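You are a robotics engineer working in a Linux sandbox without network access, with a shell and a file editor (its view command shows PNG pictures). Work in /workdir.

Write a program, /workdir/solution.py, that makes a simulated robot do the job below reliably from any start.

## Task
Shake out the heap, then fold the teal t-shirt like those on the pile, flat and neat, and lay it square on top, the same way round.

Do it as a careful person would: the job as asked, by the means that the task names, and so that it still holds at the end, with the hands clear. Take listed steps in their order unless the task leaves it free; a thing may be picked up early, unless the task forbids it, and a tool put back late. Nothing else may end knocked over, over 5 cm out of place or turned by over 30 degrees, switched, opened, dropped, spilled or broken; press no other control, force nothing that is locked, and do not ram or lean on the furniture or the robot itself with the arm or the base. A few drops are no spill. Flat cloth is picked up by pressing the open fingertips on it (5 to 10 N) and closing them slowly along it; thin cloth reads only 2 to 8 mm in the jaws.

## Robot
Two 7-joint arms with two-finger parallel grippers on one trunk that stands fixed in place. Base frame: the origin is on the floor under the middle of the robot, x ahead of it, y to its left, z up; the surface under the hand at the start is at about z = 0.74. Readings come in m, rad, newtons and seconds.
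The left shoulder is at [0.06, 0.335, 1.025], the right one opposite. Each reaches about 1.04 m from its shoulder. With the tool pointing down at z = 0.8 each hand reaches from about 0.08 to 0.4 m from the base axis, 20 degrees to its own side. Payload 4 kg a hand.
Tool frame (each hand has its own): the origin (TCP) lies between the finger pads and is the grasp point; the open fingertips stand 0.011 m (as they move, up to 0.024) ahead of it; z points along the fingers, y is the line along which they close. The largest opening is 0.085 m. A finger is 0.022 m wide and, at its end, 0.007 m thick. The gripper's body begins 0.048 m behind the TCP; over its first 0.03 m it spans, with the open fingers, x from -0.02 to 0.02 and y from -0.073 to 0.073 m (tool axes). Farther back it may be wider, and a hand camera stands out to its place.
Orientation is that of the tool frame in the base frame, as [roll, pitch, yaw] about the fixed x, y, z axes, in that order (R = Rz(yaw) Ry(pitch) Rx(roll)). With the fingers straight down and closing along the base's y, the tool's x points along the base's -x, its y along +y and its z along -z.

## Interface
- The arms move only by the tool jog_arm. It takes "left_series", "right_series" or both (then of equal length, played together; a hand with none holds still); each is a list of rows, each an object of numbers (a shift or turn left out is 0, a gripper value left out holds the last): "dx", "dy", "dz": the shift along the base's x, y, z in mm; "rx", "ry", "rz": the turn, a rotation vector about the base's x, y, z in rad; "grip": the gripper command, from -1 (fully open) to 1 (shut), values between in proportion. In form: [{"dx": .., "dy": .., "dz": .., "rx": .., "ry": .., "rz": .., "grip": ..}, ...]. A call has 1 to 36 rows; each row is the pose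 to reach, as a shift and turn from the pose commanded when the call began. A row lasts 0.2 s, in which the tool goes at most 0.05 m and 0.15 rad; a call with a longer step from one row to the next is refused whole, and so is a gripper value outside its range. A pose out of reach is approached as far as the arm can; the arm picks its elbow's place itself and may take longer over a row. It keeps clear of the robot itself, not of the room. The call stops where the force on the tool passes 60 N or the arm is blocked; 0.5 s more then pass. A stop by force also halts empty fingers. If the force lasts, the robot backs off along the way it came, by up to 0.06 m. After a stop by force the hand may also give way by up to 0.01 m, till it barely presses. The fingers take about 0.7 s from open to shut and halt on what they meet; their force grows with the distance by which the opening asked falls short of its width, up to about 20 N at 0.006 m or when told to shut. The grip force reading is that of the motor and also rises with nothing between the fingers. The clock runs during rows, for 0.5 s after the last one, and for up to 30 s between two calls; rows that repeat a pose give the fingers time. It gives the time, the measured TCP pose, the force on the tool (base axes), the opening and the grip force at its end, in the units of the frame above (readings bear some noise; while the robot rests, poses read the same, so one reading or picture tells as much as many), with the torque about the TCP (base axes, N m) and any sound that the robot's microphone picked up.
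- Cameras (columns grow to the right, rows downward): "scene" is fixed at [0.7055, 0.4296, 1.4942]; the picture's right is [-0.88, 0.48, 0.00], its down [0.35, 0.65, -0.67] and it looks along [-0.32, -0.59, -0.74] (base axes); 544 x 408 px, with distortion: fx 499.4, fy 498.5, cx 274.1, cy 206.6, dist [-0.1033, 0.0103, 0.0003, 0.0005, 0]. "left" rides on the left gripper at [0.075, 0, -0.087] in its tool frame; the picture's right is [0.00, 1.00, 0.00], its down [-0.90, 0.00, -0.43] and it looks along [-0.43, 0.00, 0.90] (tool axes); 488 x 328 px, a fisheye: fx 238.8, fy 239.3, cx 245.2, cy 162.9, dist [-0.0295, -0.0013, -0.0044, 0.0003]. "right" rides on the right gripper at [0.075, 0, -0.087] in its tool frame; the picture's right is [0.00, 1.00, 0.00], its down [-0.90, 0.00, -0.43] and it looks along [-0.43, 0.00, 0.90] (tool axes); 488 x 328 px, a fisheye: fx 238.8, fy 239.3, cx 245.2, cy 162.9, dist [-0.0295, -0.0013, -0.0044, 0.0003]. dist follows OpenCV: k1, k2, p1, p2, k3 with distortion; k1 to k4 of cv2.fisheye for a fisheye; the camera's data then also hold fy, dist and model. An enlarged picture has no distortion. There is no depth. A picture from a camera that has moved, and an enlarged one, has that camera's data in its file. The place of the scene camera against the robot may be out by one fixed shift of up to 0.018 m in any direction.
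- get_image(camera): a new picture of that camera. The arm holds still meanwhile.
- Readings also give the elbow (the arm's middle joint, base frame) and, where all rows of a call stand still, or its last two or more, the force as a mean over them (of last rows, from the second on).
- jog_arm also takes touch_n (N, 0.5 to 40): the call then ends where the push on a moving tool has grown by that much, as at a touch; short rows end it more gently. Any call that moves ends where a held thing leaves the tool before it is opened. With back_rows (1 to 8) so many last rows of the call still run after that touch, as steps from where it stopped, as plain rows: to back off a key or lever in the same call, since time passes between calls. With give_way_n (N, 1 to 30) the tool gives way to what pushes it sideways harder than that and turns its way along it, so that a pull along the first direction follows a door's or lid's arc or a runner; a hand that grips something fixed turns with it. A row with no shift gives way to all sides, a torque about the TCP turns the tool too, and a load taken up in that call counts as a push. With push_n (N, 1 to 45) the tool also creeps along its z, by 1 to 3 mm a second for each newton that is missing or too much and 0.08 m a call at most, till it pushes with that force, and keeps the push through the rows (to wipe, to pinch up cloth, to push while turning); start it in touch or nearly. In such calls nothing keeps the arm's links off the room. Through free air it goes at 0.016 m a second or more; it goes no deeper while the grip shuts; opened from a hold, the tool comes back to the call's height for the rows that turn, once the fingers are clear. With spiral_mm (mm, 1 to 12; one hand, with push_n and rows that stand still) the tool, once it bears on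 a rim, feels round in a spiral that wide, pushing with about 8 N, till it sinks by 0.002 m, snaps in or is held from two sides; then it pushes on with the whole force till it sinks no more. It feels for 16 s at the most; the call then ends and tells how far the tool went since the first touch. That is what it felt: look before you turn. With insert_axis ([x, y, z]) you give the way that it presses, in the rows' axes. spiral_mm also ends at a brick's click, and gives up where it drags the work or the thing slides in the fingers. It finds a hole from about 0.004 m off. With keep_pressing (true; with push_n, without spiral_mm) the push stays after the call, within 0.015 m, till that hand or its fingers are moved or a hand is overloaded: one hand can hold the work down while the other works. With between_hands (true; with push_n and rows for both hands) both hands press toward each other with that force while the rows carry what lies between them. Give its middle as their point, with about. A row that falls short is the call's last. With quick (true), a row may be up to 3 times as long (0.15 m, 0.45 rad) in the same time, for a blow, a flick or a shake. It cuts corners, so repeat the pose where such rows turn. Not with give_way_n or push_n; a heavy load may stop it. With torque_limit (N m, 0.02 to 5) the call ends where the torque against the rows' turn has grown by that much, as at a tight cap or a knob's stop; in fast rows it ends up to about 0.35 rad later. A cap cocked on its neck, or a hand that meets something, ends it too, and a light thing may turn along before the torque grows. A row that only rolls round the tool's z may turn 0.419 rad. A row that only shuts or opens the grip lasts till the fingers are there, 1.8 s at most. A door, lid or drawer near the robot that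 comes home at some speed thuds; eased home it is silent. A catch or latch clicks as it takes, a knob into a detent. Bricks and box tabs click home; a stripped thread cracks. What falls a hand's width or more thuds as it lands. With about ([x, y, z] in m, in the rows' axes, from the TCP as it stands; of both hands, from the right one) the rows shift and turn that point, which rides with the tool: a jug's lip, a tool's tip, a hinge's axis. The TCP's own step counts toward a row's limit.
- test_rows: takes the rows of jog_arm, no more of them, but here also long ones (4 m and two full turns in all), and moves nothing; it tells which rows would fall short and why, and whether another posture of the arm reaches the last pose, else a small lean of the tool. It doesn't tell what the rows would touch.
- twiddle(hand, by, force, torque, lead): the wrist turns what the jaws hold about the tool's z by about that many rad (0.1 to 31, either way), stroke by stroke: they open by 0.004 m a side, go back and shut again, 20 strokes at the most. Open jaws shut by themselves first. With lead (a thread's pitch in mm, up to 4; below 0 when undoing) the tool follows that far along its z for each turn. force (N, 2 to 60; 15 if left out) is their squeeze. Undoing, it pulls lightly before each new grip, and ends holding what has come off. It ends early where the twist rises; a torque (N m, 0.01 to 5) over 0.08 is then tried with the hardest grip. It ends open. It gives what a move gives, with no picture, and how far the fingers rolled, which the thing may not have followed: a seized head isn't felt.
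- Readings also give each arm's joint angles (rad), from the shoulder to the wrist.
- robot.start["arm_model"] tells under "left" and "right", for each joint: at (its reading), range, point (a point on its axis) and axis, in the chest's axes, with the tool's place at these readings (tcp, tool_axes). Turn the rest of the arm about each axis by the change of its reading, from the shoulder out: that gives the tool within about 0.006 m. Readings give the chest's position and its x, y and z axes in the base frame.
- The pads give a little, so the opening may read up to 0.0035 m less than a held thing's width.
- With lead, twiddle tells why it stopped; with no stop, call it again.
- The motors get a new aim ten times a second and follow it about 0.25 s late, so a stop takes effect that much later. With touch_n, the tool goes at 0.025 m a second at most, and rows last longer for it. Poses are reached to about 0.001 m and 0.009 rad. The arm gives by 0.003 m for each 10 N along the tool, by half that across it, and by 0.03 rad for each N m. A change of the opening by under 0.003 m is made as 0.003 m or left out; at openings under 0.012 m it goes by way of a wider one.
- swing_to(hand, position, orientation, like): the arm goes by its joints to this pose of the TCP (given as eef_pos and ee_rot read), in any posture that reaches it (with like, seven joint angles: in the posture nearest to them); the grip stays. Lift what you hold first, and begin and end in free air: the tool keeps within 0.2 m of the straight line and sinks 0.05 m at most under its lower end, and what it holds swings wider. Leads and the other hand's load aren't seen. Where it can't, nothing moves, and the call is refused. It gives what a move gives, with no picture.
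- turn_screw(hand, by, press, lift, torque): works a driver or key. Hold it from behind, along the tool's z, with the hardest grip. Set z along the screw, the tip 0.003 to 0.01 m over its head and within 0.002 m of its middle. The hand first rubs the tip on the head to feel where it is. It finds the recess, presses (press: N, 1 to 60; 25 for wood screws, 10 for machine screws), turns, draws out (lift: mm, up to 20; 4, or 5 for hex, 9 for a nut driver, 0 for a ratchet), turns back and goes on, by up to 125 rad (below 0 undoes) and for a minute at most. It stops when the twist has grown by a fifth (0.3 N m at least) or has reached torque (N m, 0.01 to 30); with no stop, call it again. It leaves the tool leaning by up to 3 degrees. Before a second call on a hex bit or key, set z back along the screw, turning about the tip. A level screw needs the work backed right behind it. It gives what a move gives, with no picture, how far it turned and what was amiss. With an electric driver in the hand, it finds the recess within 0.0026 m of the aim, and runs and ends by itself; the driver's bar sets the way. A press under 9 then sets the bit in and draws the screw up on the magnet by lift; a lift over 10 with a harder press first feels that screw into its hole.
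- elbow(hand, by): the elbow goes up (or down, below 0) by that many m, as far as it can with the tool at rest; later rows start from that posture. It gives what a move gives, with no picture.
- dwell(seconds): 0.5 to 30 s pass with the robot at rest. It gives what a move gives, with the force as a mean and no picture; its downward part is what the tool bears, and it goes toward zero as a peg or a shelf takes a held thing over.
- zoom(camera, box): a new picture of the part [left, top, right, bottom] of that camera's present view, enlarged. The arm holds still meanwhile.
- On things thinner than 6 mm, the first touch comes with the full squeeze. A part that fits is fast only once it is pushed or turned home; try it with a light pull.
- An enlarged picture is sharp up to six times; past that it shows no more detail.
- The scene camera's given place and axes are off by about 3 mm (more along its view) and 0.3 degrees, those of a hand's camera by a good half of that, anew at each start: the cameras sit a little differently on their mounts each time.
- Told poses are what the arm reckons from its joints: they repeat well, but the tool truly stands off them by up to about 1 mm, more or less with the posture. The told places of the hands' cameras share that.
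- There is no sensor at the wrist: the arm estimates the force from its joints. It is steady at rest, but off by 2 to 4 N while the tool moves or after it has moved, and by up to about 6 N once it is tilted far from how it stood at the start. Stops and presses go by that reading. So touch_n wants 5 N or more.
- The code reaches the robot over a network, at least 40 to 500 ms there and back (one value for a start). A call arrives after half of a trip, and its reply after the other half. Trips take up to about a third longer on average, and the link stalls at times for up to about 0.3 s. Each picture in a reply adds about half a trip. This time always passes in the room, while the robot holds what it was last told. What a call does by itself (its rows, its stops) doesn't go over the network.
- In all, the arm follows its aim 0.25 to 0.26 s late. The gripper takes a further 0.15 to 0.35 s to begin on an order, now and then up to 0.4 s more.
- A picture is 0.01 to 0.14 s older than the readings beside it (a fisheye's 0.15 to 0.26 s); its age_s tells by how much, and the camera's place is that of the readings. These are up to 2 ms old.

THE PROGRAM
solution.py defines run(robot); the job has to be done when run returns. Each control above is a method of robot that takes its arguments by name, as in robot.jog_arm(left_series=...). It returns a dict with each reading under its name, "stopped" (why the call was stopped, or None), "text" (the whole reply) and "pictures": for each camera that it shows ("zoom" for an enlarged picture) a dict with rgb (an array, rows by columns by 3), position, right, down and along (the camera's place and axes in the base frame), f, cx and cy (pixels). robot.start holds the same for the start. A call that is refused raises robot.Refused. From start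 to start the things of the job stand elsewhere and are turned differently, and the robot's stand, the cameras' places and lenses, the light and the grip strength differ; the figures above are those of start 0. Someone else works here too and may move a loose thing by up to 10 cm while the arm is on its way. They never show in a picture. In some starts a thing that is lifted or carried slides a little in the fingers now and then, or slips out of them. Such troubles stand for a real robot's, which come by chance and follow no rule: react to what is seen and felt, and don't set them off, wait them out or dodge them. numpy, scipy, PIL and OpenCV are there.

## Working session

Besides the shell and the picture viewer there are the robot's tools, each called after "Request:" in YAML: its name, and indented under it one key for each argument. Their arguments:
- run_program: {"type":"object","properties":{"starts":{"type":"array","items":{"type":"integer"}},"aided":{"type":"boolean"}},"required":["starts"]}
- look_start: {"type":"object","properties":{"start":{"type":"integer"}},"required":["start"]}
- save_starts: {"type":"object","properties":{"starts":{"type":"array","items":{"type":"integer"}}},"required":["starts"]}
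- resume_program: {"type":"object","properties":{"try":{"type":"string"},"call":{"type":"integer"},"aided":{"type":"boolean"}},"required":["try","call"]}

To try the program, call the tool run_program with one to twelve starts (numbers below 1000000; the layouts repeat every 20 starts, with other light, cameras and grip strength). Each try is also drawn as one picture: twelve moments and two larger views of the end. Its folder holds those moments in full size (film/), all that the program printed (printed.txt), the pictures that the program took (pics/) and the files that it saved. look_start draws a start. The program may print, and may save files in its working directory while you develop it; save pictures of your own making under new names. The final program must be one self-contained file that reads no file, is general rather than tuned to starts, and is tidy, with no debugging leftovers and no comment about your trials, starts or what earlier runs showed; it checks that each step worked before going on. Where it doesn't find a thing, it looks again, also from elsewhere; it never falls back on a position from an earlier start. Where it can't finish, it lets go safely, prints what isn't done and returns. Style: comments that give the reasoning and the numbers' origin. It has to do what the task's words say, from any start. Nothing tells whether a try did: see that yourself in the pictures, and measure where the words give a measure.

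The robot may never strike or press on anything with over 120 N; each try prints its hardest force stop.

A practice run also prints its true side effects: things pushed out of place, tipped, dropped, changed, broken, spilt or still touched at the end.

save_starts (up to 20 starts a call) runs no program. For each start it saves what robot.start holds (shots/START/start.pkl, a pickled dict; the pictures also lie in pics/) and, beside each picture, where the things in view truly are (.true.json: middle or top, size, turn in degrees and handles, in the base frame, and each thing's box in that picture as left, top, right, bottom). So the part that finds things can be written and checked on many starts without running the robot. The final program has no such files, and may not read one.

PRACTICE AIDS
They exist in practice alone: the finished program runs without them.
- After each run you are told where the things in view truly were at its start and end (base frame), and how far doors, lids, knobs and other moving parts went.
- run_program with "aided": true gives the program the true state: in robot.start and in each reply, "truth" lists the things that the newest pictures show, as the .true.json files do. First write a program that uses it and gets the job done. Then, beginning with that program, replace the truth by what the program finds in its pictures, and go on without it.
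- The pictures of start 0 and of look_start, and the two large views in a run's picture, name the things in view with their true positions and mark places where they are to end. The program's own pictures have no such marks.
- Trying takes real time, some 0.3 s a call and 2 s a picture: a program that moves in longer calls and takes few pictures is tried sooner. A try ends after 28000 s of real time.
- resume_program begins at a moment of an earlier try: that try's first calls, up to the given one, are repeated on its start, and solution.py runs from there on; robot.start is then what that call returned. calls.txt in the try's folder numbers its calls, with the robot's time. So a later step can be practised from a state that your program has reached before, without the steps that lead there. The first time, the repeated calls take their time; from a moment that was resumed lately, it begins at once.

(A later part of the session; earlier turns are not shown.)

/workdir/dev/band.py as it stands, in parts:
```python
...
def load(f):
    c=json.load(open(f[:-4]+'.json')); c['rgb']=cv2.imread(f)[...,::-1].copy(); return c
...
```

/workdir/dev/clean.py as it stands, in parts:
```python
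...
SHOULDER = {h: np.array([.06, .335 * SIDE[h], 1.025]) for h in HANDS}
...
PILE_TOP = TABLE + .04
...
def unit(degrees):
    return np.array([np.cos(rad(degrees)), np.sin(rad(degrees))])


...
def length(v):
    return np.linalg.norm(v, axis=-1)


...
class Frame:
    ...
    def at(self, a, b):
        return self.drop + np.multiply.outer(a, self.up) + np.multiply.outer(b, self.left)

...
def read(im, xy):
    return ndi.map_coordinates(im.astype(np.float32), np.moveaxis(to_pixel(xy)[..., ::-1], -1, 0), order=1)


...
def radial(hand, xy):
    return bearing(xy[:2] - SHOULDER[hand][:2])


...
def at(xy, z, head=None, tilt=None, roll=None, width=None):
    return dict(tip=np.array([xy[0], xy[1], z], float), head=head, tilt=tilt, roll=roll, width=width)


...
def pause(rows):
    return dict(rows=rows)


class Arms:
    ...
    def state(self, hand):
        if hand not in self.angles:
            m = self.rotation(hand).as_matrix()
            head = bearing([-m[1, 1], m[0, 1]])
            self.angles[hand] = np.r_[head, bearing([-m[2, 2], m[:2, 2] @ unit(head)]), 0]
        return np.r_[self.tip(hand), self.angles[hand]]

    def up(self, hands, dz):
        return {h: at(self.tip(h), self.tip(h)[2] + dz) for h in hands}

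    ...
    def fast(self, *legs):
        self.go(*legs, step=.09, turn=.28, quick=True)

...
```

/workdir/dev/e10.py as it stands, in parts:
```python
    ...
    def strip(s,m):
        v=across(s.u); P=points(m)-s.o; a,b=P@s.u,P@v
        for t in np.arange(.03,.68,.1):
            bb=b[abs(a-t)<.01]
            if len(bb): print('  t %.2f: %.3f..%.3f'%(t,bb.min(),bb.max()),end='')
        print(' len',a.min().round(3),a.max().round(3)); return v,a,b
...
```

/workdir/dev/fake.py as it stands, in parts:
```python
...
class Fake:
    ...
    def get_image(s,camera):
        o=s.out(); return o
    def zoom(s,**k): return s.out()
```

```bash
cd /workdir && grep -H "passed its limit" runs/*/log.txt | cut -c1-220; echo; grep -h -A3 "== shake_out" runs/02[35]*/log.txt | grep "^9 " | cut -c1-140; cat runs/025_start99/calls.txt | sed -n 8,12p | cut -c1-1500; ls runs/025_start99 | head -5; grep -i "force" runs/025_start99/*.txt | grep -v "^runs/025_start99/log" | cut -c1-300 | head
```

```text
runs/025_start104/log.txt:10 jog_a streak<shake_out t=38/100 l[339,140,1370] w85.3 F0 q-0.3,-0.9 r[440,-207,917] w4.4 F-1 q-0.4,-0.8 ['stopped in row 4 (right hand): the force on the tool passed its limit at 60 N (the re
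runs/025_start99/log.txt:10 jog_a streak<shake_out t=46/242 l[340,140,1370] w85.2 F1 q-0.4,-0.9 r[506,-148,1220] w3.6 F-2 q-1.2,-0.5 ['stopped in row 26 (right hand): the force on the tool passed its limit at 60 N (the r

9 jog_a pinch<_pinch t=37/74 l[340,140,1370] w85.2 F-0 q-0.4,-0.9 r[580,-231,768] w6.4 F1 q-0.2,-1.4 
9 jog_a pinch<_pinch t=39/78 l[340,140,1370] w85.3 F2 q-0.4,-0.9 r[414,-226,768] w4.0 F-0 q-0.3,-1.1 
9 jog_a pinch<_pinch t=39/103 l[339,140,1370] w85.2 F1 q-0.4,-0.9 r[611,-154,771] w2.3 F5 q-0.0,-1.0 
9 jog_a pinch<_pinch t=44/164 l[339,140,1370] w85.2 F-0 q-0.4,-0.9 r[425,-52,768] w7.2 F0 q0.2,-2.1 
9 jog_a pinch<_pinch t=37/64 l[339,140,1370] w85.3 F-1 q-0.4,-0.9 r[576,-229,768] w6.1 F0 q-0.2,-1.5 
9 jog_a pinch<_pinch t=39/86 l[339,140,1370] w85.1 F-0 q-0.4,-0.9 r[414,-224,768] w3.9 F-0 q-0.2,-1.1 
9 jog_a pinch<_pinch t=40/76 l[340,140,1370] w85.1 F-2 q-0.4,-0.9 r[427,-49,768] w6.5 F1 q0.2,-2.1 
9 jog_a pinch<_pinch t=43/124 l[339,140,1371] w85.3 F1 q-0.4,-0.9 r[577,-228,768] w6.7 F-2 q-0.2,-1.5 
9 jog_a pinch<_pinch t=38/84 l[339,140,1370] w85.2 F-0 q-0.4,-0.9 r[417,-225,768] w4.1 F-1 q-0.2,-1.1 
9 jog_a pinch<_pinch t=40/126 l[339,140,1370] w85.3 F0 q-0.4,-0.9 r[580,-228,768] w6.3 F1 q-0.2,-1.5 
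9 jog_a pinch<_pinch t=37/56 l[339,140,1370] w85.3 F-1 q-0.4,-0.9 r[588,-48,768] w4.3 F0 q0.2,-0.7 
9 jog_a pinch<_pinch t=39/66 l[339,140,1370] w85.3 F-0 q-0.4,-0.9 r[416,-226,769] w4.4 F1 q-0.2,-1.0 
9 jog_a pinch<_pinch t=37/61 l[340,140,1370] w85.1 F1 q-0.4,-0.9 r[415,-227,768] w4.3 F0 q-0.2,-1.1 
9 jog_a pinch<_pinch t=36/64 l[340,140,1370] w85.3 F1 q-0.4,-0.9 r[418,-225,768] w4.4 F-1 q-0.2,-1.1 
9 jog_a pinch<_pinch t=40/67 l[339,140,1370] w85.1 F0 q-0.4,-0.9 r[430,-50,768] w6.7 F2 q0.2,-2.2 
9 jog_a pinch<_pinch t=39/72 l[340,140,1370] w85.2 F-1 q-0.4,-0.9 r[420,-226,768] w4.8 F-1 q-0.2,-1.0 
9 jog_a pinch<_pinch t=44/130 l[340,140,1371] w85.2 F3 q-0.4,-0.9 r[579,-230,768] w6.0 F-0 q-0.2,-1.5 
9 jog_a pinch<_pinch t=39/80 l[340,140,1370] w85.1 F0 q-0.4,-0.9 r[416,-225,768] w4.5 F-1 q-0.3,-1.0 
9 jog_a pinch<_pinch t=38/62 l[340,140,1371] w85.3 F1 q-0.4,-0.9 r[582,-230,768] w5.2 F1 q-0.2,-1.5 
9 jog_a pinch<_pinch t=43/104 l[339,140,1370] w85.3 F-0 q-0.4,-0.9 r[417,-224,768] w4.4 F0 q-0.2,-1.0 
9 jog_a pinch<_pinch t=40/77 l[340,140,1370] w85.1 F1 q-0.4,-0.9 r[417,-223,768] w4.0 F1 q-0.3,-1.1 
9 jog_a pinch<_pinch t=38/77 l[340,140,1370] w85.3 F-0 q-0.4,-0.9 r[417,-222,768] w3.9 F-1 q-0.2,-1.0 
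9 jog_a pinch<_pinch t=38/65 l[339,140,1370] w85.2 F0 q-0.4,-0.9 r[584,-49,768] w4.3 F2 q0.2,-0.7 
9 jog_a pinch<_pinch t=37/81 l[340,140,1370] w85.2 F1 q-0.4,-0.9 r[414,-224,768] w4.0 F1 q-0.2,-1.1 
8 32.9 s swing_to
9 37.4 s jog_arm
10 45.7 s jog_arm
11 47.1 s jog_arm
12 49.8 s jog_arm
calls.txt
film
film.png
log.txt
look007.png
runs/025_start99/printed.txt:shaking out anew: a move ended early: stopped in row 26 (right hand): the force on the tool passed its limit at 60 N (the readings are from after the stop); the commanded pose is now the measured one
```

```bash
cd /workdir && grep -n -B6 -A22 "== take_back" runs/021_start2/log.txt | cut -c1-260
```

```text
109-   outline -129 245 [139,139,138,138,142,146,147,141] [134,138,139,141,145,150,154,148]
110-   on pile 5 -2 -445
111-CHECK OK
112-   TRUE [[156,44],[166,-61],[137,-96],[119,37],[230,-14]] [[-123,-130],[206,-144],[217,133],[-116,137]] 0.816
113-== recover
114-95 jog_a recover<f t=374/2965 l[339,140,1371] w40.0 F1 q-0.4,-0.9 r[384,-556,1221] w40.4 F1 q-2.0,0.3 
115:== take_back
116-96 jog_a clear<take_back t=375/2968 l[340,140,1371] w84.8 F1 q-0.4,-0.9 r[384,-555,1221] w85.2 F1 q-2.0,0.3 
117-97 swing swing<pinch t=379/2972 l[339,140,1371] w84.8 F0 q-0.4,-0.9 r[498,-506,965] w85.2 F2 q-1.0,-0.5 
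118-98 jog_a pinch<_pinch t=382/3026 l[339,140,1371] w84.8 F1 q-0.4,-0.9 r[500,-505,813] w7.6 F6 q-0.9,-0.6 
119-99 jog_a take_back<f t=385/3078 l[340,140,1371] w84.8 F0 q-0.4,-0.9 r[510,-556,1343] w7.2 F-0 q-1.7,0.2 
120-== recover
121-100 jog_a recover<f t=387/3092 l[339,140,1371] w84.8 F0 q-0.4,-0.9 r[510,-556,1344] w7.2 F-1 q-1.7,0.2 
122-101 jog_a recover<f t=391/3151 l[339,140,1370] w84.8 F0 q-0.4,-0.9 r[496,-61,902] w6.8 F1 q-0.0,-0.8 
123-102 jog_a recover<f t=392/3167 l[339,140,1370] w40.4 F0 q-0.4,-0.9 r[497,-61,901] w39.6 F1 q-0.0,-0.8 
124-103 jog_a clear<look t=394/3184 l[339,140,1370] w84.8 F0 q-0.4,-0.9 r[496,-61,902] w85.2 F1 q-0.0,-0.8 
125-104 swing swing<look t=398/3195 l[339,140,1370] w84.8 F0 q-0.4,-0.9 r[340,-181,1371] w85.2 F3 q-0.7,-0.9 
126-   TRUE [[555,-32],[551,-169],[567,-78],[501,-47],[573,-68]] 0.11
127-time limit
128-shake_out@7 775 hang_by@28 676 lay_from_hem@40 463 fold_side@53 fold_side@62 fold_over@71 lay_on_pile@81 recover@94 take_back@95 recover@99 calls 106 real 3197
```

```bash
cd /workdir && grep -E "flat|flap|widest|strip" runs/025_start104/log.txt | tail -8; cat dev/folds.py | head -20; python3 dev/folds.py 025 104,84,90
```

```text
   flat 3 -14 [32,16,7,13,8,27,40] [676,678,676,677,679,680,682] [237,237] [282,280]
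   flap 89 127
   widest 598 -136 -36
   flap 81 138
   widest 66 149 -1
   strip 1 -28 [125,126,125,124,125,128,128,129,128,127,128] [128,127,126,125,124,124,127,128,129,130,129]
import sys,glob,cv2,numpy as np,re
run=sys.argv[1]; starts=sys.argv[2].split(','); rows=[]
for s in starts:
    d=f'runs/{run}_start{s}/'; ims=[]
    log=open(d+'log.txt').read()
    h=[int(x) for x in re.findall(r'fold_side@(\d+)',log)]; ov=[int(x) for x in re.findall(r'(?:fold_over|lay_on_pile)@(\d+)',log)]
    for n,(y0,y1) in [(h[0],(30,330))]+[(x,(110,330)) for x in ov[:2]]:
        im=cv2.imread(d+'look%03d.png'%n)[40:440,y0+40:y1+80 if y0==30 else y1]
        cv2.putText(im:=np.ascontiguousarray(im),f'{s}/{n}',(2,12),0,.45,(0,0,255)); ims.append(im)
    rows.append(np.hstack(ims)); print(s,*[l.strip() for l in log.split('\n') if re.match(r'\s+(flat|flap)',l)][-3:])
while len(rows)%2: rows.append(rows[0]*0)
cv2.imwrite('pics/t.png',np.vstack([np.hstack(rows[i:i+2]) for i in range(0,len(rows),2)]))
104 flat 3 -14 [32,16,7,13,8,27,40] [676,678,676,677,679,680,682] [237,237] [282,280] flap 89 127 flap 81 138
84 flat -1 -12 [35,14,17,18,3,20,41] [686,685,684,681,678,677,675] [235,237] [279,289] flap 89 145 flap 79 120
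90 flat -1 2 [45,20,15,21,10,15,34] [680,679,678,675,673,674,675] [237,238] [285,294] flap 90 144 flap 80 141
```

View /workdir/pics/t.png

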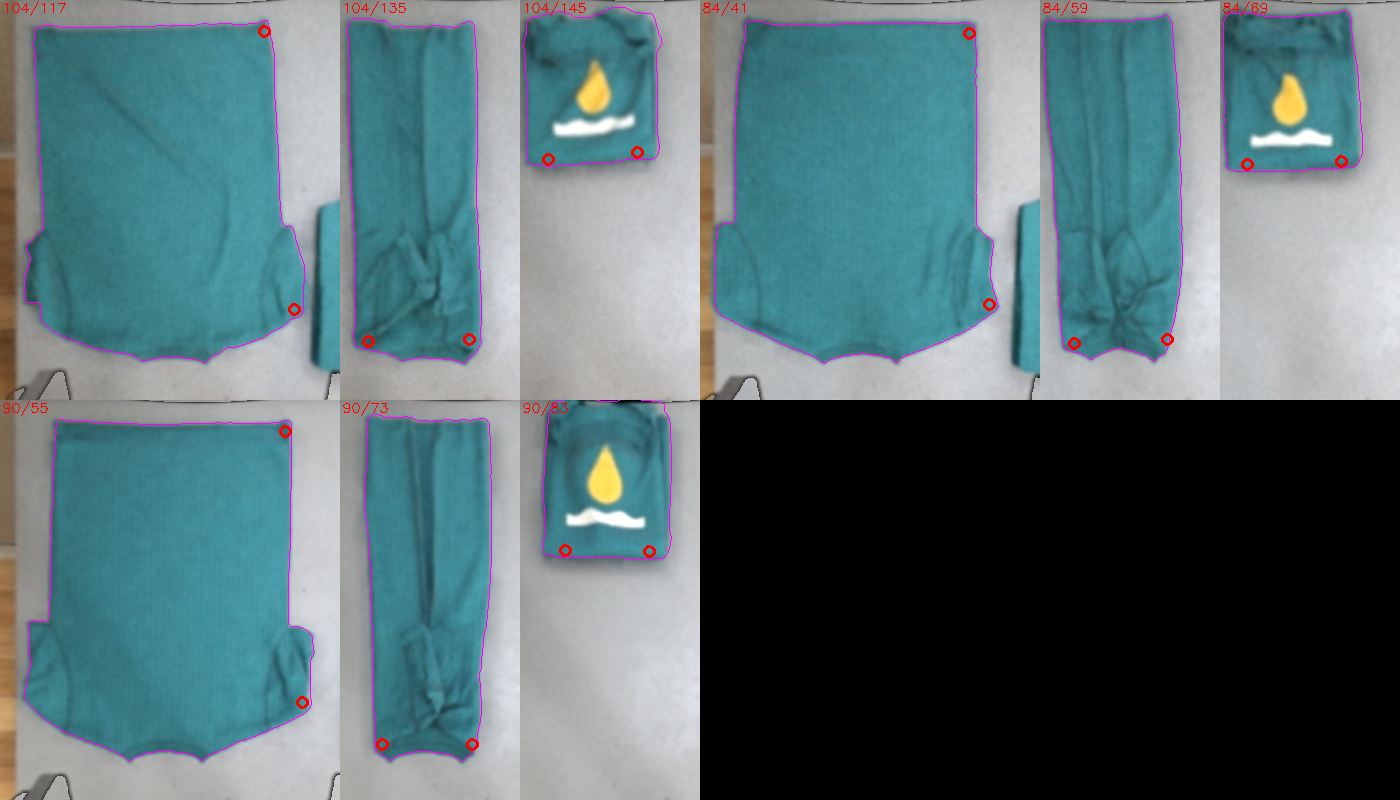

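```bash
cd /workdir && python3 - <<'E'
import glob,re,numpy as np
for d in sorted(glob.glob('runs/02[135]_*')):
    L=[l.strip() for l in open(d+'/log.txt')]
    i=[k for k,l in enumerate(L) if l.startswith('strip')]
    if not i: continue
    i=i[0]; fl=[l for l in L[:i] if l.startswith('flat')][-1].split()
    j=max(k for k,l in enumerate(L[:i]) if l.startswith('flat'))
    st=L[i].split(); a=eval(st[3]); b=eval(st[4])
    ol=[l for l in L if l.startswith('outline')]
    o=ol[0].split() if ol else None
    print(d[5:].ljust(13),'flat off',fl[2].rjust(4),'wmax',fl[-1],'flaps',[l[5:] for l in L[j:i] if l.startswith('flap')],'widest',[l[7:] for l in L[j:i] if l.startswith('widest')],'strip off',st[2].rjust(4),a[0],b[0],a[5],a[-1], (max(eval(o[3])),max(eval(o[4]))) if o else '')
E
```

```text
021_start10   flat off  -14 wmax [294,287] flaps ['89 118', '70 145'] widest ['590 -141', '662 143'] strip off   -4 127 127 131 136 (158, 158)
021_start14   flat off   -8 wmax [294,287] flaps ['88 121', '64 140'] widest ['478 -146', '657 147'] strip off    2 125 122 130 140 (146, 163)
021_start17   flat off    6 wmax [309,290] flaps ['90 129', '78 144'] widest ['617 -148', '658 140'] strip off    0 131 126 130 138 (152, 168)
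021_start2    flat off   -4 wmax [294,297] flaps ['87 132', '73 123'] widest ['594 -137', '551 147'] strip off   -2 123 124 133 134 (147, 154)
023_start60   flat off  -12 wmax [293,304] flaps ['79 162', '81 150'] widest ['100 -127 -20', '405 129 -31'] strip off   -4 117 120 125 123 (135, 168)
023_start62   flat off    4 wmax [289,282] flaps ['76 135', '78 134'] widest ['545 -136 -37', '620 144 -32'] strip off    2 109 111 125 133 (136, 152)
023_start64   flat off   -6 wmax [299,268] flaps ['80 129', '72 161'] widest ['621 -137 -38', '589 139 -35'] strip off    0 102 99 110 131 (135, 149)
023_start67   flat off  -20 wmax [277,279] flaps ['83 128', '80 93'] widest ['533 -139 -33', '422 133 -33'] strip off   -4 109 115 128 121 (144, 146)
023_start68   flat off  -12 wmax [238,292] flaps ['70 146', '80 52'] widest ['87 -148 -4', '167 226 71', '415 147 -19'] strip off   -4 119 130 144 130 (148, 169)
023_start70   flat off    0 wmax [289,272] flaps ['83 129', '75 147'] widest ['430 -134 -27', '462 131 -31'] strip off    4 115 110 120 128 (136, 141)
023_start71   flat off   -6 wmax [298,307] flaps ['58 173', '79 155'] widest ['79 -127 -13', '62 122 -18'] strip off   -2 125 125 121 135 (137, 169)
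023_start72   flat off  -22 wmax [324,311] flaps ['63 172', '87 177'] widest ['97 -128 -19', '100 126 -21'] strip off  -14 129 126 122 121 (169, 133)
023_start74   flat off    4 wmax [298,302] flaps ['85 158', '77 161'] widest ['653 -143 -35', '641 157 -20'] strip off    0 99 96 102 142 (162, 134)
023_start75   flat off  -18 wmax [297,277] flaps ['74 141', '70 137'] widest ['597 -145 -29', '167 121 -24'] strip off   -8 106 111 125 138 (138, 163)
023_start78   flat off   -4 wmax [286,301] flaps ['87 158', '85 142'] widest ['541 -127 -39', '328 120 -37'] strip off    0 105 106 116 121 (133, 152)
023_start79   flat off   -4 wmax [276,270] flaps ['76 123', '78 127'] widest ['490 -131 -39', '536 133 -40'] strip off   -4 108 109 121 127 (141, 159)
025_start102  flat off    0 wmax [294,294] flaps ['90 148', '82 135'] widest ['581 -131 -39', '528 136 -32'] strip off    0 110 110 120 128 (152, 147)
025_start104  flat off  -14 wmax [282,280] flaps ['89 127', '81 138'] widest ['598 -136 -36', '66 149 -1'] strip off  -28 125 128 128 128 (135, 165)
025_start81   flat off    6 wmax [283,309] flaps ['90 163', '80 133'] widest ['619 -133 -39', '390 134 -28'] strip off   -4 111 110 124 127 (134, 162)
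025_start82   flat off   -4 wmax [297,258] flaps ['87 104', '77 149'] widest ['609 -140 -32', '95 127 -23'] strip off   -4 119 110 123 131 (151, 136)
025_start83   flat off    6 wmax [289,283] flaps ['88 138', '80 128'] widest ['565 -128 -42', '436 126 -38'] strip off    0 109 111 117 119 (136, 158)
025_start84   flat off  -12 wmax [279,289] flaps ['89 145', '79 120'] widest ['200 -133 -21', '636 149 -24'] strip off    8 122 111 126 133 (142, 158)
025_start86   flat off  -16 wmax [300,294] flaps ['81 126', '74 154'] widest ['555 -138 -32', '111 112 -39'] strip off    0 111 111 116 138 (135, 144)
025_start90   flat off    2 wmax [285,294] flaps ['90 144', '80 141'] widest ['382 -125 -37', '491 132 -35'] strip off    4 110 107 117 127 (135, 134)
025_start94   flat off    4 wmax [315,294] flaps ['90 147', '70 152'] widest ['584 -129 -42', '650 148 -26'] strip off    6 111 104 113 128 (134, 159)
025_start97   flat off   -6 wmax [292,302] flaps ['92 157', '76 139'] widest ['638 -135 -39', '46 111 -39'] strip off   -6 105 106 112 123 (143, 151)
025_start98   flat off   -2 wmax [284,288] flaps ['82 140', '80 138'] widest ['143 -113 -39', '395 118 -44'] strip off    2 109 108 117 116 (133, 138)
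025_start99   flat off   16 wmax [268,305] flaps ['84 162', '76 119'] widest ['634 -150 -23', '447 135 -30'] strip off    6 111 114 125 132 (140, 156)
```

```bash
cd /workdir && cat > dev/e13.py <<'E'


def run(robot):
    arms = Arms(robot); hand = R; other = L
    far, near = np.array(([.76, -.02], [.33, -.24])); head = radial(hand, far)
    print(arms.state(R))
    try:
        arms.fast({**arms.up([hand], .12), other: dict(width=.085)}, {hand: at(far - [.08, 0], 1.2, head, 45)},
                  {hand: at(far, 1.53, head, 85)},
                  *[{hand: at(far - [dx, 0], 1.53 + dz), 'step': .14} for dx, dz in [(.1, -.05), (0, .02)] * 2],
                  pause(2), {hand: at(near, .93, radial(hand, near), 10), 'step': .075})
    except Miss as e:
        print(e)
    print(arms.last['text'])
    for c in 'scene', 'left', 'right':
        robot.get_image(camera=c)
    robot.zoom(camera='scene', box=[200, 120, 470, 330])
E
cat dev/clean.py dev/e13.py > solution.py
```

```text
(no output)
```

Request:
resume_program:
  try: "025_start104"
  call: 9
  aided: true

```text
start 104: the program ran to its end; ended at 46 s after 5 calls; force stops 0; side effects: tee is still touched; picture: runs/026_start104/film.png
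truly, at the start (base frame, m): teal t-shirt middle [0.498, -0.122, 0.78], its own corners (two of the hem, then the upper outer ends) [[0.372, -0.118, 0.742], [0.519, -0.111, 0.741], [0.4, -0.244, 0.741], [0.419, -0.058, 0.741]], the middle of its top edge [0.633, -0.152, 0.743], 13% lying open; folded t-shirt middle [0.447, -0.547, 0.769], turned -92.0 degrees
truly, at the end (base frame, m): teal t-shirt middle [0.514, -0.156, 0.784], its own corners (two of the hem, then the upper outer ends) [[0.561, 0.021, 0.742], [0.603, -0.162, 0.75], [0.314, -0.247, 0.926], [0.725, -0.08, 0.741]], the middle of its top edge [0.455, -0.185, 0.741], 22% lying open; folded t-shirt middle [0.447, -0.547, 0.769], turned -92.0 degrees; folded t-shirt middle [0.461, -0.548, 0.749], turned -93.0 degrees
[ 0.41805054 -0.22446819  0.74500008  5.78669123 -0.11459185  0.        ]
clock: 45.6
left_eef_pos: [0.3396, 0.1401, 1.3704]
left_ee_rot: [3.14, -0.476, -0.002]
left_contact_force: [0.5, 0.4, 0.2]
left_ft_torque: [-0.11, 0.08, 0.05]
left_width: 0.0853
left_finger_force: 0.0
left_joint angles: [-0.377, 0.162, -1.698, 0.876, 0.705, 2.026, -0.906]
left_elbow: [0.113, 0.3638, 1.441]
right_eef_pos: [0.3267, -0.2412, 0.9532]
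right_ee_rot: [-3.141, -0.17, 0.346]
right_contact_force: [-1.0, 2.1, -0.9]
right_ft_torque: [-0.29, -0.24, -0.13]
right_width: 0.004
right_finger_force: 31.5
right_joint angles: [-1.157, 0.36, -1.768, 2.238, 0.524, 0.873, -0.567]
right_elbow: [0.105, -0.4651, 1.4211]
left joints allow a turn about the tool's z of: [4.014, -2.269]
right joints allow a turn about the tool's z of: [2.967, -4.712]
chest position: [-0.0, 0.0001, 1.025]
chest axes: [[1.0, -0.0001, -0.0001], [0.0001, 1.0, -0.0001], [0.0001, 0.0001, 1.0]]
```

```bash
cd /workdir && python3 - <<'E'
import json,glob
for s in (0,1,2,3,5,9,104):
    for f in sorted(glob.glob(f'shots/{s}/pics/*scene*.true.json'))[:1]:
        t=json.load(open(f)); t=t if isinstance(t,list) else t.get('things',t)
        for x in t:
            print(s,{k:v for k,v in x.items() if k not in('box',)})
E
```

```text
0 {'name': 'teal t-shirt', 'centre': [0.494, -0.145, 0.793], 'corners': [[0.438, -0.047, 0.753], [0.434, -0.24, 0.838], [0.599, -0.248, 0.757], [0.577, -0.042, 0.747]], 'top_z': 0.902, 'own_corners': [[0.574, -0.175, 0.742], [0.546, -0.16, 0.742], [0.591, -0.064, 0.751], [0.571, -0.097, 0.748]], 'lies_open': 0.11, 'neck': [0.465, -0.153, 0.836]}
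1 {'name': 'teal t-shirt', 'centre': [0.506, -0.135, 0.793], 'corners': [[0.401, -0.032, 0.757], [0.423, -0.238, 0.747], [0.562, -0.232, 0.753], [0.566, -0.04, 0.838]], 'top_z': 0.902, 'own_corners': [[0.426, -0.105, 0.742], [0.454, -0.119, 0.742], [0.409, -0.216, 0.751], [0.429, -0.183, 0.748]], 'lies_open': 0.11, 'neck': [0.535, -0.127, 0.836]}
2 {'name': 'teal t-shirt', 'centre': [0.498, -0.122, 0.78], 'corners': [[0.378, -0.056, 0.751], [0.423, -0.257, 0.743], [0.633, -0.162, 0.747], [0.568, -0.04, 0.789]], 'top_z': 0.874, 'own_corners': [[0.372, -0.118, 0.742], [0.519, -0.111, 0.741], [0.4, -0.244, 0.741], [0.42, -0.058, 0.741]], 'lies_open': 0.13, 'neck': [0.633, -0.152, 0.743]}
3 {'name': 'teal t-shirt', 'centre': [0.494, -0.145, 0.793], 'corners': [[0.438, -0.048, 0.753], [0.434, -0.24, 0.838], [0.599, -0.248, 0.757], [0.577, -0.042, 0.747]], 'top_z': 0.902, 'own_corners': [[0.574, -0.175, 0.742], [0.546, -0.161, 0.742], [0.591, -0.064, 0.751], [0.571, -0.097, 0.748]], 'lies_open': 0.11, 'neck': [0.465, -0.153, 0.836]}
5 {'name': 'teal t-shirt', 'centre': [0.494, -0.145, 0.793], 'corners': [[0.438, -0.048, 0.753], [0.434, -0.24, 0.838], [0.599, -0.248, 0.757], [0.577, -0.042, 0.747]], 'top_z': 0.902, 'own_corners': [[0.574, -0.175, 0.742], [0.546, -0.161, 0.742], [0.591, -0.064, 0.751], [0.571, -0.097, 0.748]], 'lies_open': 0.11, 'neck': [0.465, -0.153, 0.836]}
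9 {'name': 'teal t-shirt', 'centre': [0.494, -0.145, 0.793], 'corners': [[0.438, -0.048, 0.753], [0.434, -0.24, 0.838], [0.599, -0.248, 0.757], [0.577, -0.042, 0.747]], 'top_z': 0.902, 'own_corners': [[0.574, -0.175, 0.742], [0.546, -0.161, 0.742], [0.591, -0.064, 0.751], [0.571, -0.097, 0.748]], 'lies_open': 0.11, 'neck': [0.465, -0.153, 0.836]}
9 {'name': 'folded t-shirt', 'centre': [0.452, -0.538, 0.769], 'size': [0.286, 0.372, 0.02], 'yaw': -96.0, 'tilt': 0, 'foot_top_z': [0.76, 0.779]}
9 {'name': 'folded t-shirt', 'centre': [0.465, -0.543, 0.749], 'size': [0.286, 0.372, 0.02], 'yaw': -97.0, 'tilt': 0, 'foot_top_z': [0.736, 0.762]}
104 {'name': 'teal t-shirt', 'centre': [0.498, -0.122, 0.78], 'corners': [[0.378, -0.056, 0.751], [0.423, -0.257, 0.743], [0.633, -0.162, 0.747], [0.568, -0.04, 0.789]], 'top_z': 0.874, 'own_corners': [[0.372, -0.118, 0.742], [0.519, -0.111, 0.741], [0.4, -0.244, 0.741], [0.419, -0.058, 0.741]], 'lies_open': 0.13, 'neck': [0.633, -0.152, 0.743]}
104 {'name': 'folded t-shirt', 'centre': [0.447, -0.547, 0.769], 'size': [0.286, 0.372, 0.02], 'yaw': -92.0, 'tilt': 0, 'foot_top_z': [0.76, 0.779]}
```

View /workdir/runs/025_start83/film.png

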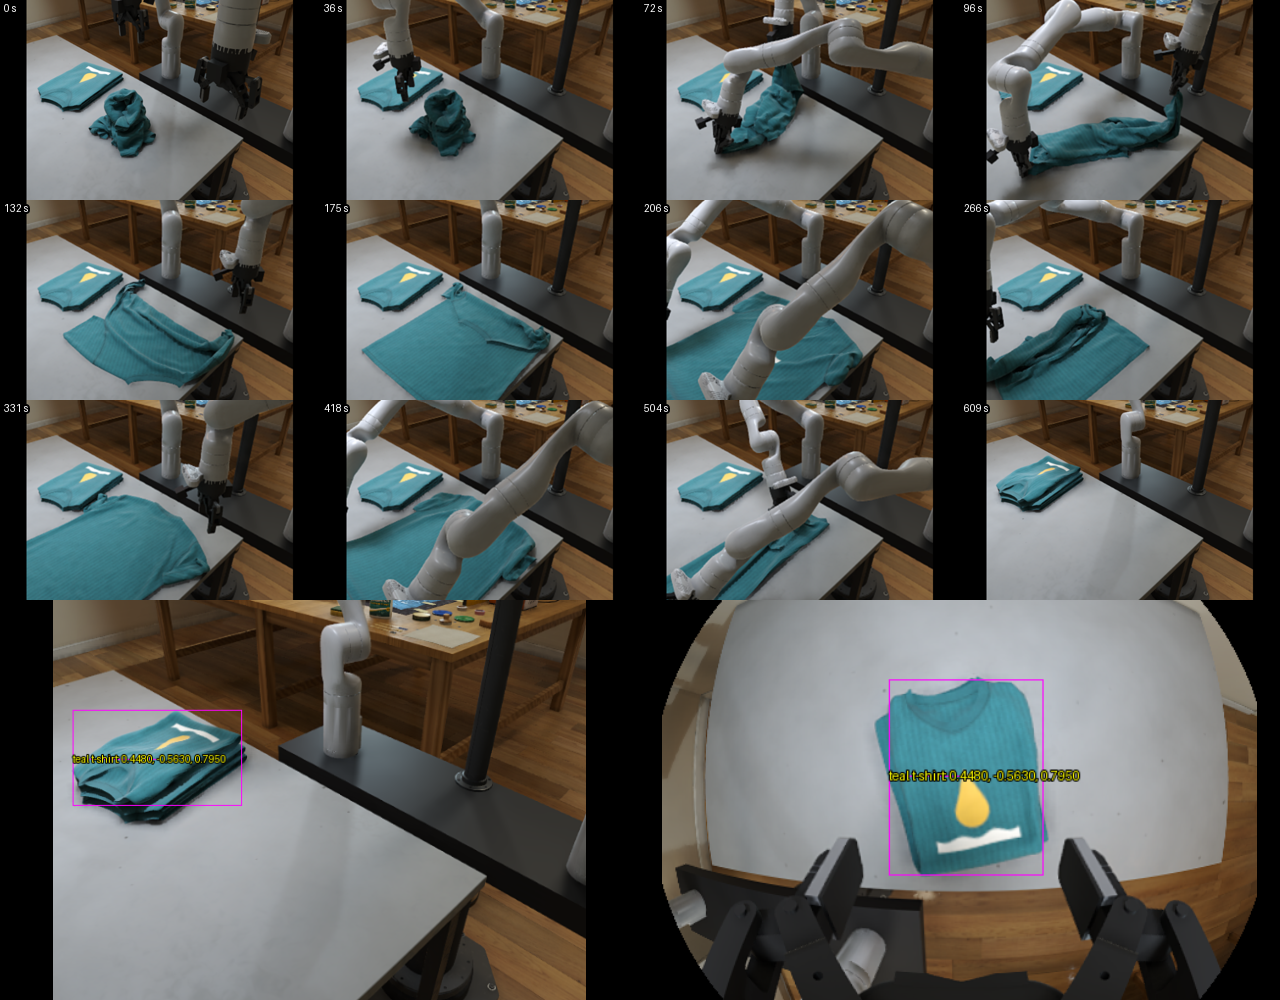

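```bash
cd /workdir && grep -h -E "anew|not done|slipped|leaves|left the" runs/*/printed.txt | cut -c1-140 | sort | uniq -c | sort -rn | head -20; grep -h -oE "\['.*" runs/02*/log.txt | sed -E 's/[0-9.-]+/N/g' | cut -c1-150 | sort | uniq -c | sort -rn | head -20; cat dev/dry.py | head -60
```

```text
      7 not done: the shirt sticks out beyond the pile
      4 not done: the print does not show on the pile
      4 not done: it found no way there; nothing moved
      3 not done: a move ended early: out of reach
      2 not done: the shirt slipped out of the fingers
      2 not done: the fingers got no cloth
      1 shaking out anew: a move ended early: stopped in row 4 (right hand): the force on the tool passed its limit at 60 N (the readings are from a
      1 shaking out anew: a move ended early: stopped in row 26 (right hand): the force on the tool passed its limit at 60 N (the readings are from 
      1 not done: the side did not stay folded in
      1 not done: the shirt does not lie square on the pile
      1 not done: forced
      2 ['stopped in row N (right hand): the force on the tool passed its limit at N N (the readings are from after the stop); the commanded pose is now the m
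import sys; sys.path.insert(0,'/workdir/dev')
import fake,pickle
exec(open('/workdir/dev/clean.py').read())
for a in sys.argv[2:]: exec(a)
def shape(f,pts): return fill(np.array([f.at(a,b) for a,b in pts]+[f.at(a,-b) for a,b in pts[::-1]]))
FLAT=[(.68,.228),(.26,.228),(.26,.29),(.1,.3),(.03,.135),(0,.07),(.016,0)]; STRIP=[(.68,.14),(.03,.14),(0,.07),(.016,0)]; PACK=[(.355,.14),(.03,.14),(0,.07),(.016,0)]
find_drops=lambda *a:[]; PR=[[]]; find_prints=lambda *a:PR[0]; top_view=lambda *a:None
M=[shape(Frame(np.array([.28,-.1]),unit(0)),FLAT)]
cloth_mask=lambda *a,**k:M[0]
PILES=pickle.load(open('/workdir/dev/piles.pkl','rb'))
def new(s):
    j=Job(fake.Fake()); j.pile=Frame(*PILES[s]); j.middle=np.clip((.19+rectangle(j.pile,0)[:,1].max())/2,-.13,-.06); j.find_pile=lambda:j.look_down(j.pile.at(.055,0)); j.look(); return j
def attempt(name,f):
    print(name)
    try: f()
    except Miss as e: print('   MISS',e)
if 'u' in sys.argv[1]:
  for s in 7,12:
    j=new(s); r=j.arms.robot; y=j.middle
    r.span=.45; m=shape(Frame(np.array([.02,y]),unit(5)),FLAT)&(GRID[...,0]>.25); j.span=.6; attempt('hem',lambda:j.lay_again(m)); j.look()
    M[0]=m=shape(Frame(np.array([.28,y]),unit(0)),FLAT); r.span=.58; attempt('T',lambda:j.lay_again(m)); j.look()
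    j.away=True; j.face_up=lambda:True; M[0]=shape(Frame(np.array([.56,-.6]),unit(90)),FLAT)&(GRID[...,1]>-.28); r.span=.48; attempt('turn',lambda:j.lay_again(m))
if 'f' in sys.argv[1]:
    for s in 7,8,12,18,10:
        j=new(s); j.note=lambda *a:print('    ',a[0],*[np.round(x,3) for x in a[1:]]) if a[0] in('start',) or s==7 else 0
        f=Frame(np.array([.28,j.middle]),unit(2)); M[0]=m=shape(f,FLAT); j.away=True; fr=j.flat_frame(m,.01)
        j.tuck=lambda *a:m
        for h in R,L: attempt('side %d %s'%(s,h),lambda:j.fold_side(m,fr,h)); j.look()
        attempt('over',lambda:j.fold_over(shape(f,STRIP))); j.look()
        PR[0]=[f.shifted(.345+.13,0)]; attempt('pile',lambda:j.lay_on_pile(shape(Frame(f.at(.7,0),-f.up),PACK))); PR[0]=[]
        g,sp,_,_=j.placed; j.look_down(j.pile.at(.055,0)); attempt('relay',lambda:j.carry(g.shifted(-.019,0),sp,PILE_TOP,.12,0,3)); attempt('back',j.take_back)
if 't' in sys.argv[1]:
    j=new(7); f=Frame(np.array([.28,j.middle]),unit(2)); M[0]=shape(f,STRIP)|shape(f,[(.22,.1),(.15,.2),(.1,.1)])
    for h in R,L: attempt('tuck',lambda:j.tuck(f,h))
```

```bash
cd /workdir && python3 - <<'E'
import json,glob,numpy as np
zs=[];P=set()
for f in glob.glob('shots/*/pics/*.true.json'):
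    t=json.load(open(f)); t=t if isinstance(t,list) else t.get('things',t)
    for x in t:
        if 'own_corners' in x: zs.append(min(c[2] for c in x['own_corners']))
        elif x['name']=='folded t-shirt': P.add((x['centre'][2],tuple(x['size'])))
        else: P.add(x['name'])
print(len(zs),min(zs),max(zs),P)
import pickle
print([(s,np.round(p[0],3).tolist(),round(float(np.degrees(np.arctan2(p[1][1],p[1][0]))),1)) for s,p in sorted(pickle.load(open('dev/piles.pkl','rb')).items())][:20])
E
```

```text
186 0.741 0.742 {(0.749, (0.286, 0.372, 0.02)), (0.769, (0.286, 0.372, 0.02))}
[(0, [0.398, -0.613], 4.1), (1, [0.388, -0.65], 9.6), (2, [0.373, -0.549], -1.0), (3, [0.404, -0.566], 15.1), (4, [0.389, -0.545], -2.1), (5, [0.392, -0.543], 6.6), (6, [0.382, -0.568], -6.8), (7, [0.391, -0.487], -1.9), (8, [0.41, -0.529], 16.7), (9, [0.39, -0.531], -5.4), (10, [0.394, -0.631], -6.0), (11, [0.38, -0.658], 2.1), (12, [0.401, -0.645], -12.3), (13, [0.367, -0.573], -2.5), (14, [0.375, -0.633], 6.3), (15, [0.405, -0.526], 8.9), (16, [0.389, -0.623], 9.7), (17, [0.402, -0.639], 9.7), (18, [0.394, -0.65], 10.4), (19, [0.373, -0.633], 4.0)]
```

```bash
cd /workdir && grep -H -E "^ +start " runs/023_*/log.txt | cut -c1-80; python3 - <<'E'
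exec(open('dev/clean.py').read())
import pickle
P=pickle.load(open('dev/piles.pkl','rb'))
for s in range(20):
    pile=Frame(*P[s]); out=[]
    for to_drop,shift in (.112,.016),(.117,.027),(.128,.027):
        size=to_drop+.218; span=.176
        goal=Frame(pile.at(shift-to_drop,0),unit(pile.yaw+1))
        for skew in range(30):
            cos,sin=unit(skew); along=unit(goal.yaw+skew-90)
            left=np.r_[goal.at(size+.012,span/2)-size*sin*along,PILE_TOP+.018+size*cos]
            if length(left-SHOULDER[L])<1.052: break
        out.append((skew,round(float(length(left-SHOULDER[L])),3)))
    print(s,out)
E
```

```text
runs/023_start60/log.txt:   start 329 0
runs/023_start62/log.txt:   start 329 0
runs/023_start64/log.txt:   start 331 0
runs/023_start67/log.txt:   start 306 0
runs/023_start68/log.txt:   start 292 0
runs/023_start70/log.txt:   start 340 7
runs/023_start71/log.txt:   start 325 6
runs/023_start72/log.txt:   start 313 14
runs/023_start74/log.txt:   start 323 0
runs/023_start75/log.txt:   start 331 0
runs/023_start78/log.txt:   start 341 1
runs/023_start79/log.txt:   start 323 0
0 [(0, 1.02), (0, 1.026), (0, 1.027)]
1 [(0, 1.02), (0, 1.025), (0, 1.026)]
2 [(0, 0.977), (0, 0.984), (0, 0.985)]
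3 [(0, 0.936), (0, 0.941), (0, 0.942)]
4 [(0, 0.988), (0, 0.995), (0, 0.996)]
5 [(0, 0.949), (0, 0.955), (0, 0.956)]
6 [(0, 1.022), (0, 1.03), (0, 1.031)]
7 [(0, 0.941), (0, 0.949), (0, 0.95)]
8 [(0, 0.903), (0, 0.908), (0, 0.909)]
9 [(0, 0.991), (0, 0.999), (0, 1.0)]
10 [(6, 1.048), (7, 1.05), (7, 1.05)]
11 [(2, 1.047), (3, 1.047), (3, 1.048)]
12 [(14, 1.051), (16, 1.047), (15, 1.051)]
13 [(0, 1.0), (0, 1.007), (0, 1.008)]
14 [(0, 1.015), (0, 1.02), (0, 1.021)]
15 [(0, 0.933), (0, 0.939), (0, 0.94)]
16 [(0, 0.999), (0, 1.004), (0, 1.005)]
17 [(0, 1.019), (0, 1.024), (0, 1.025)]
18 [(0, 1.02), (0, 1.025), (0, 1.026)]
19 [(0, 1.023), (0, 1.029), (0, 1.03)]
```

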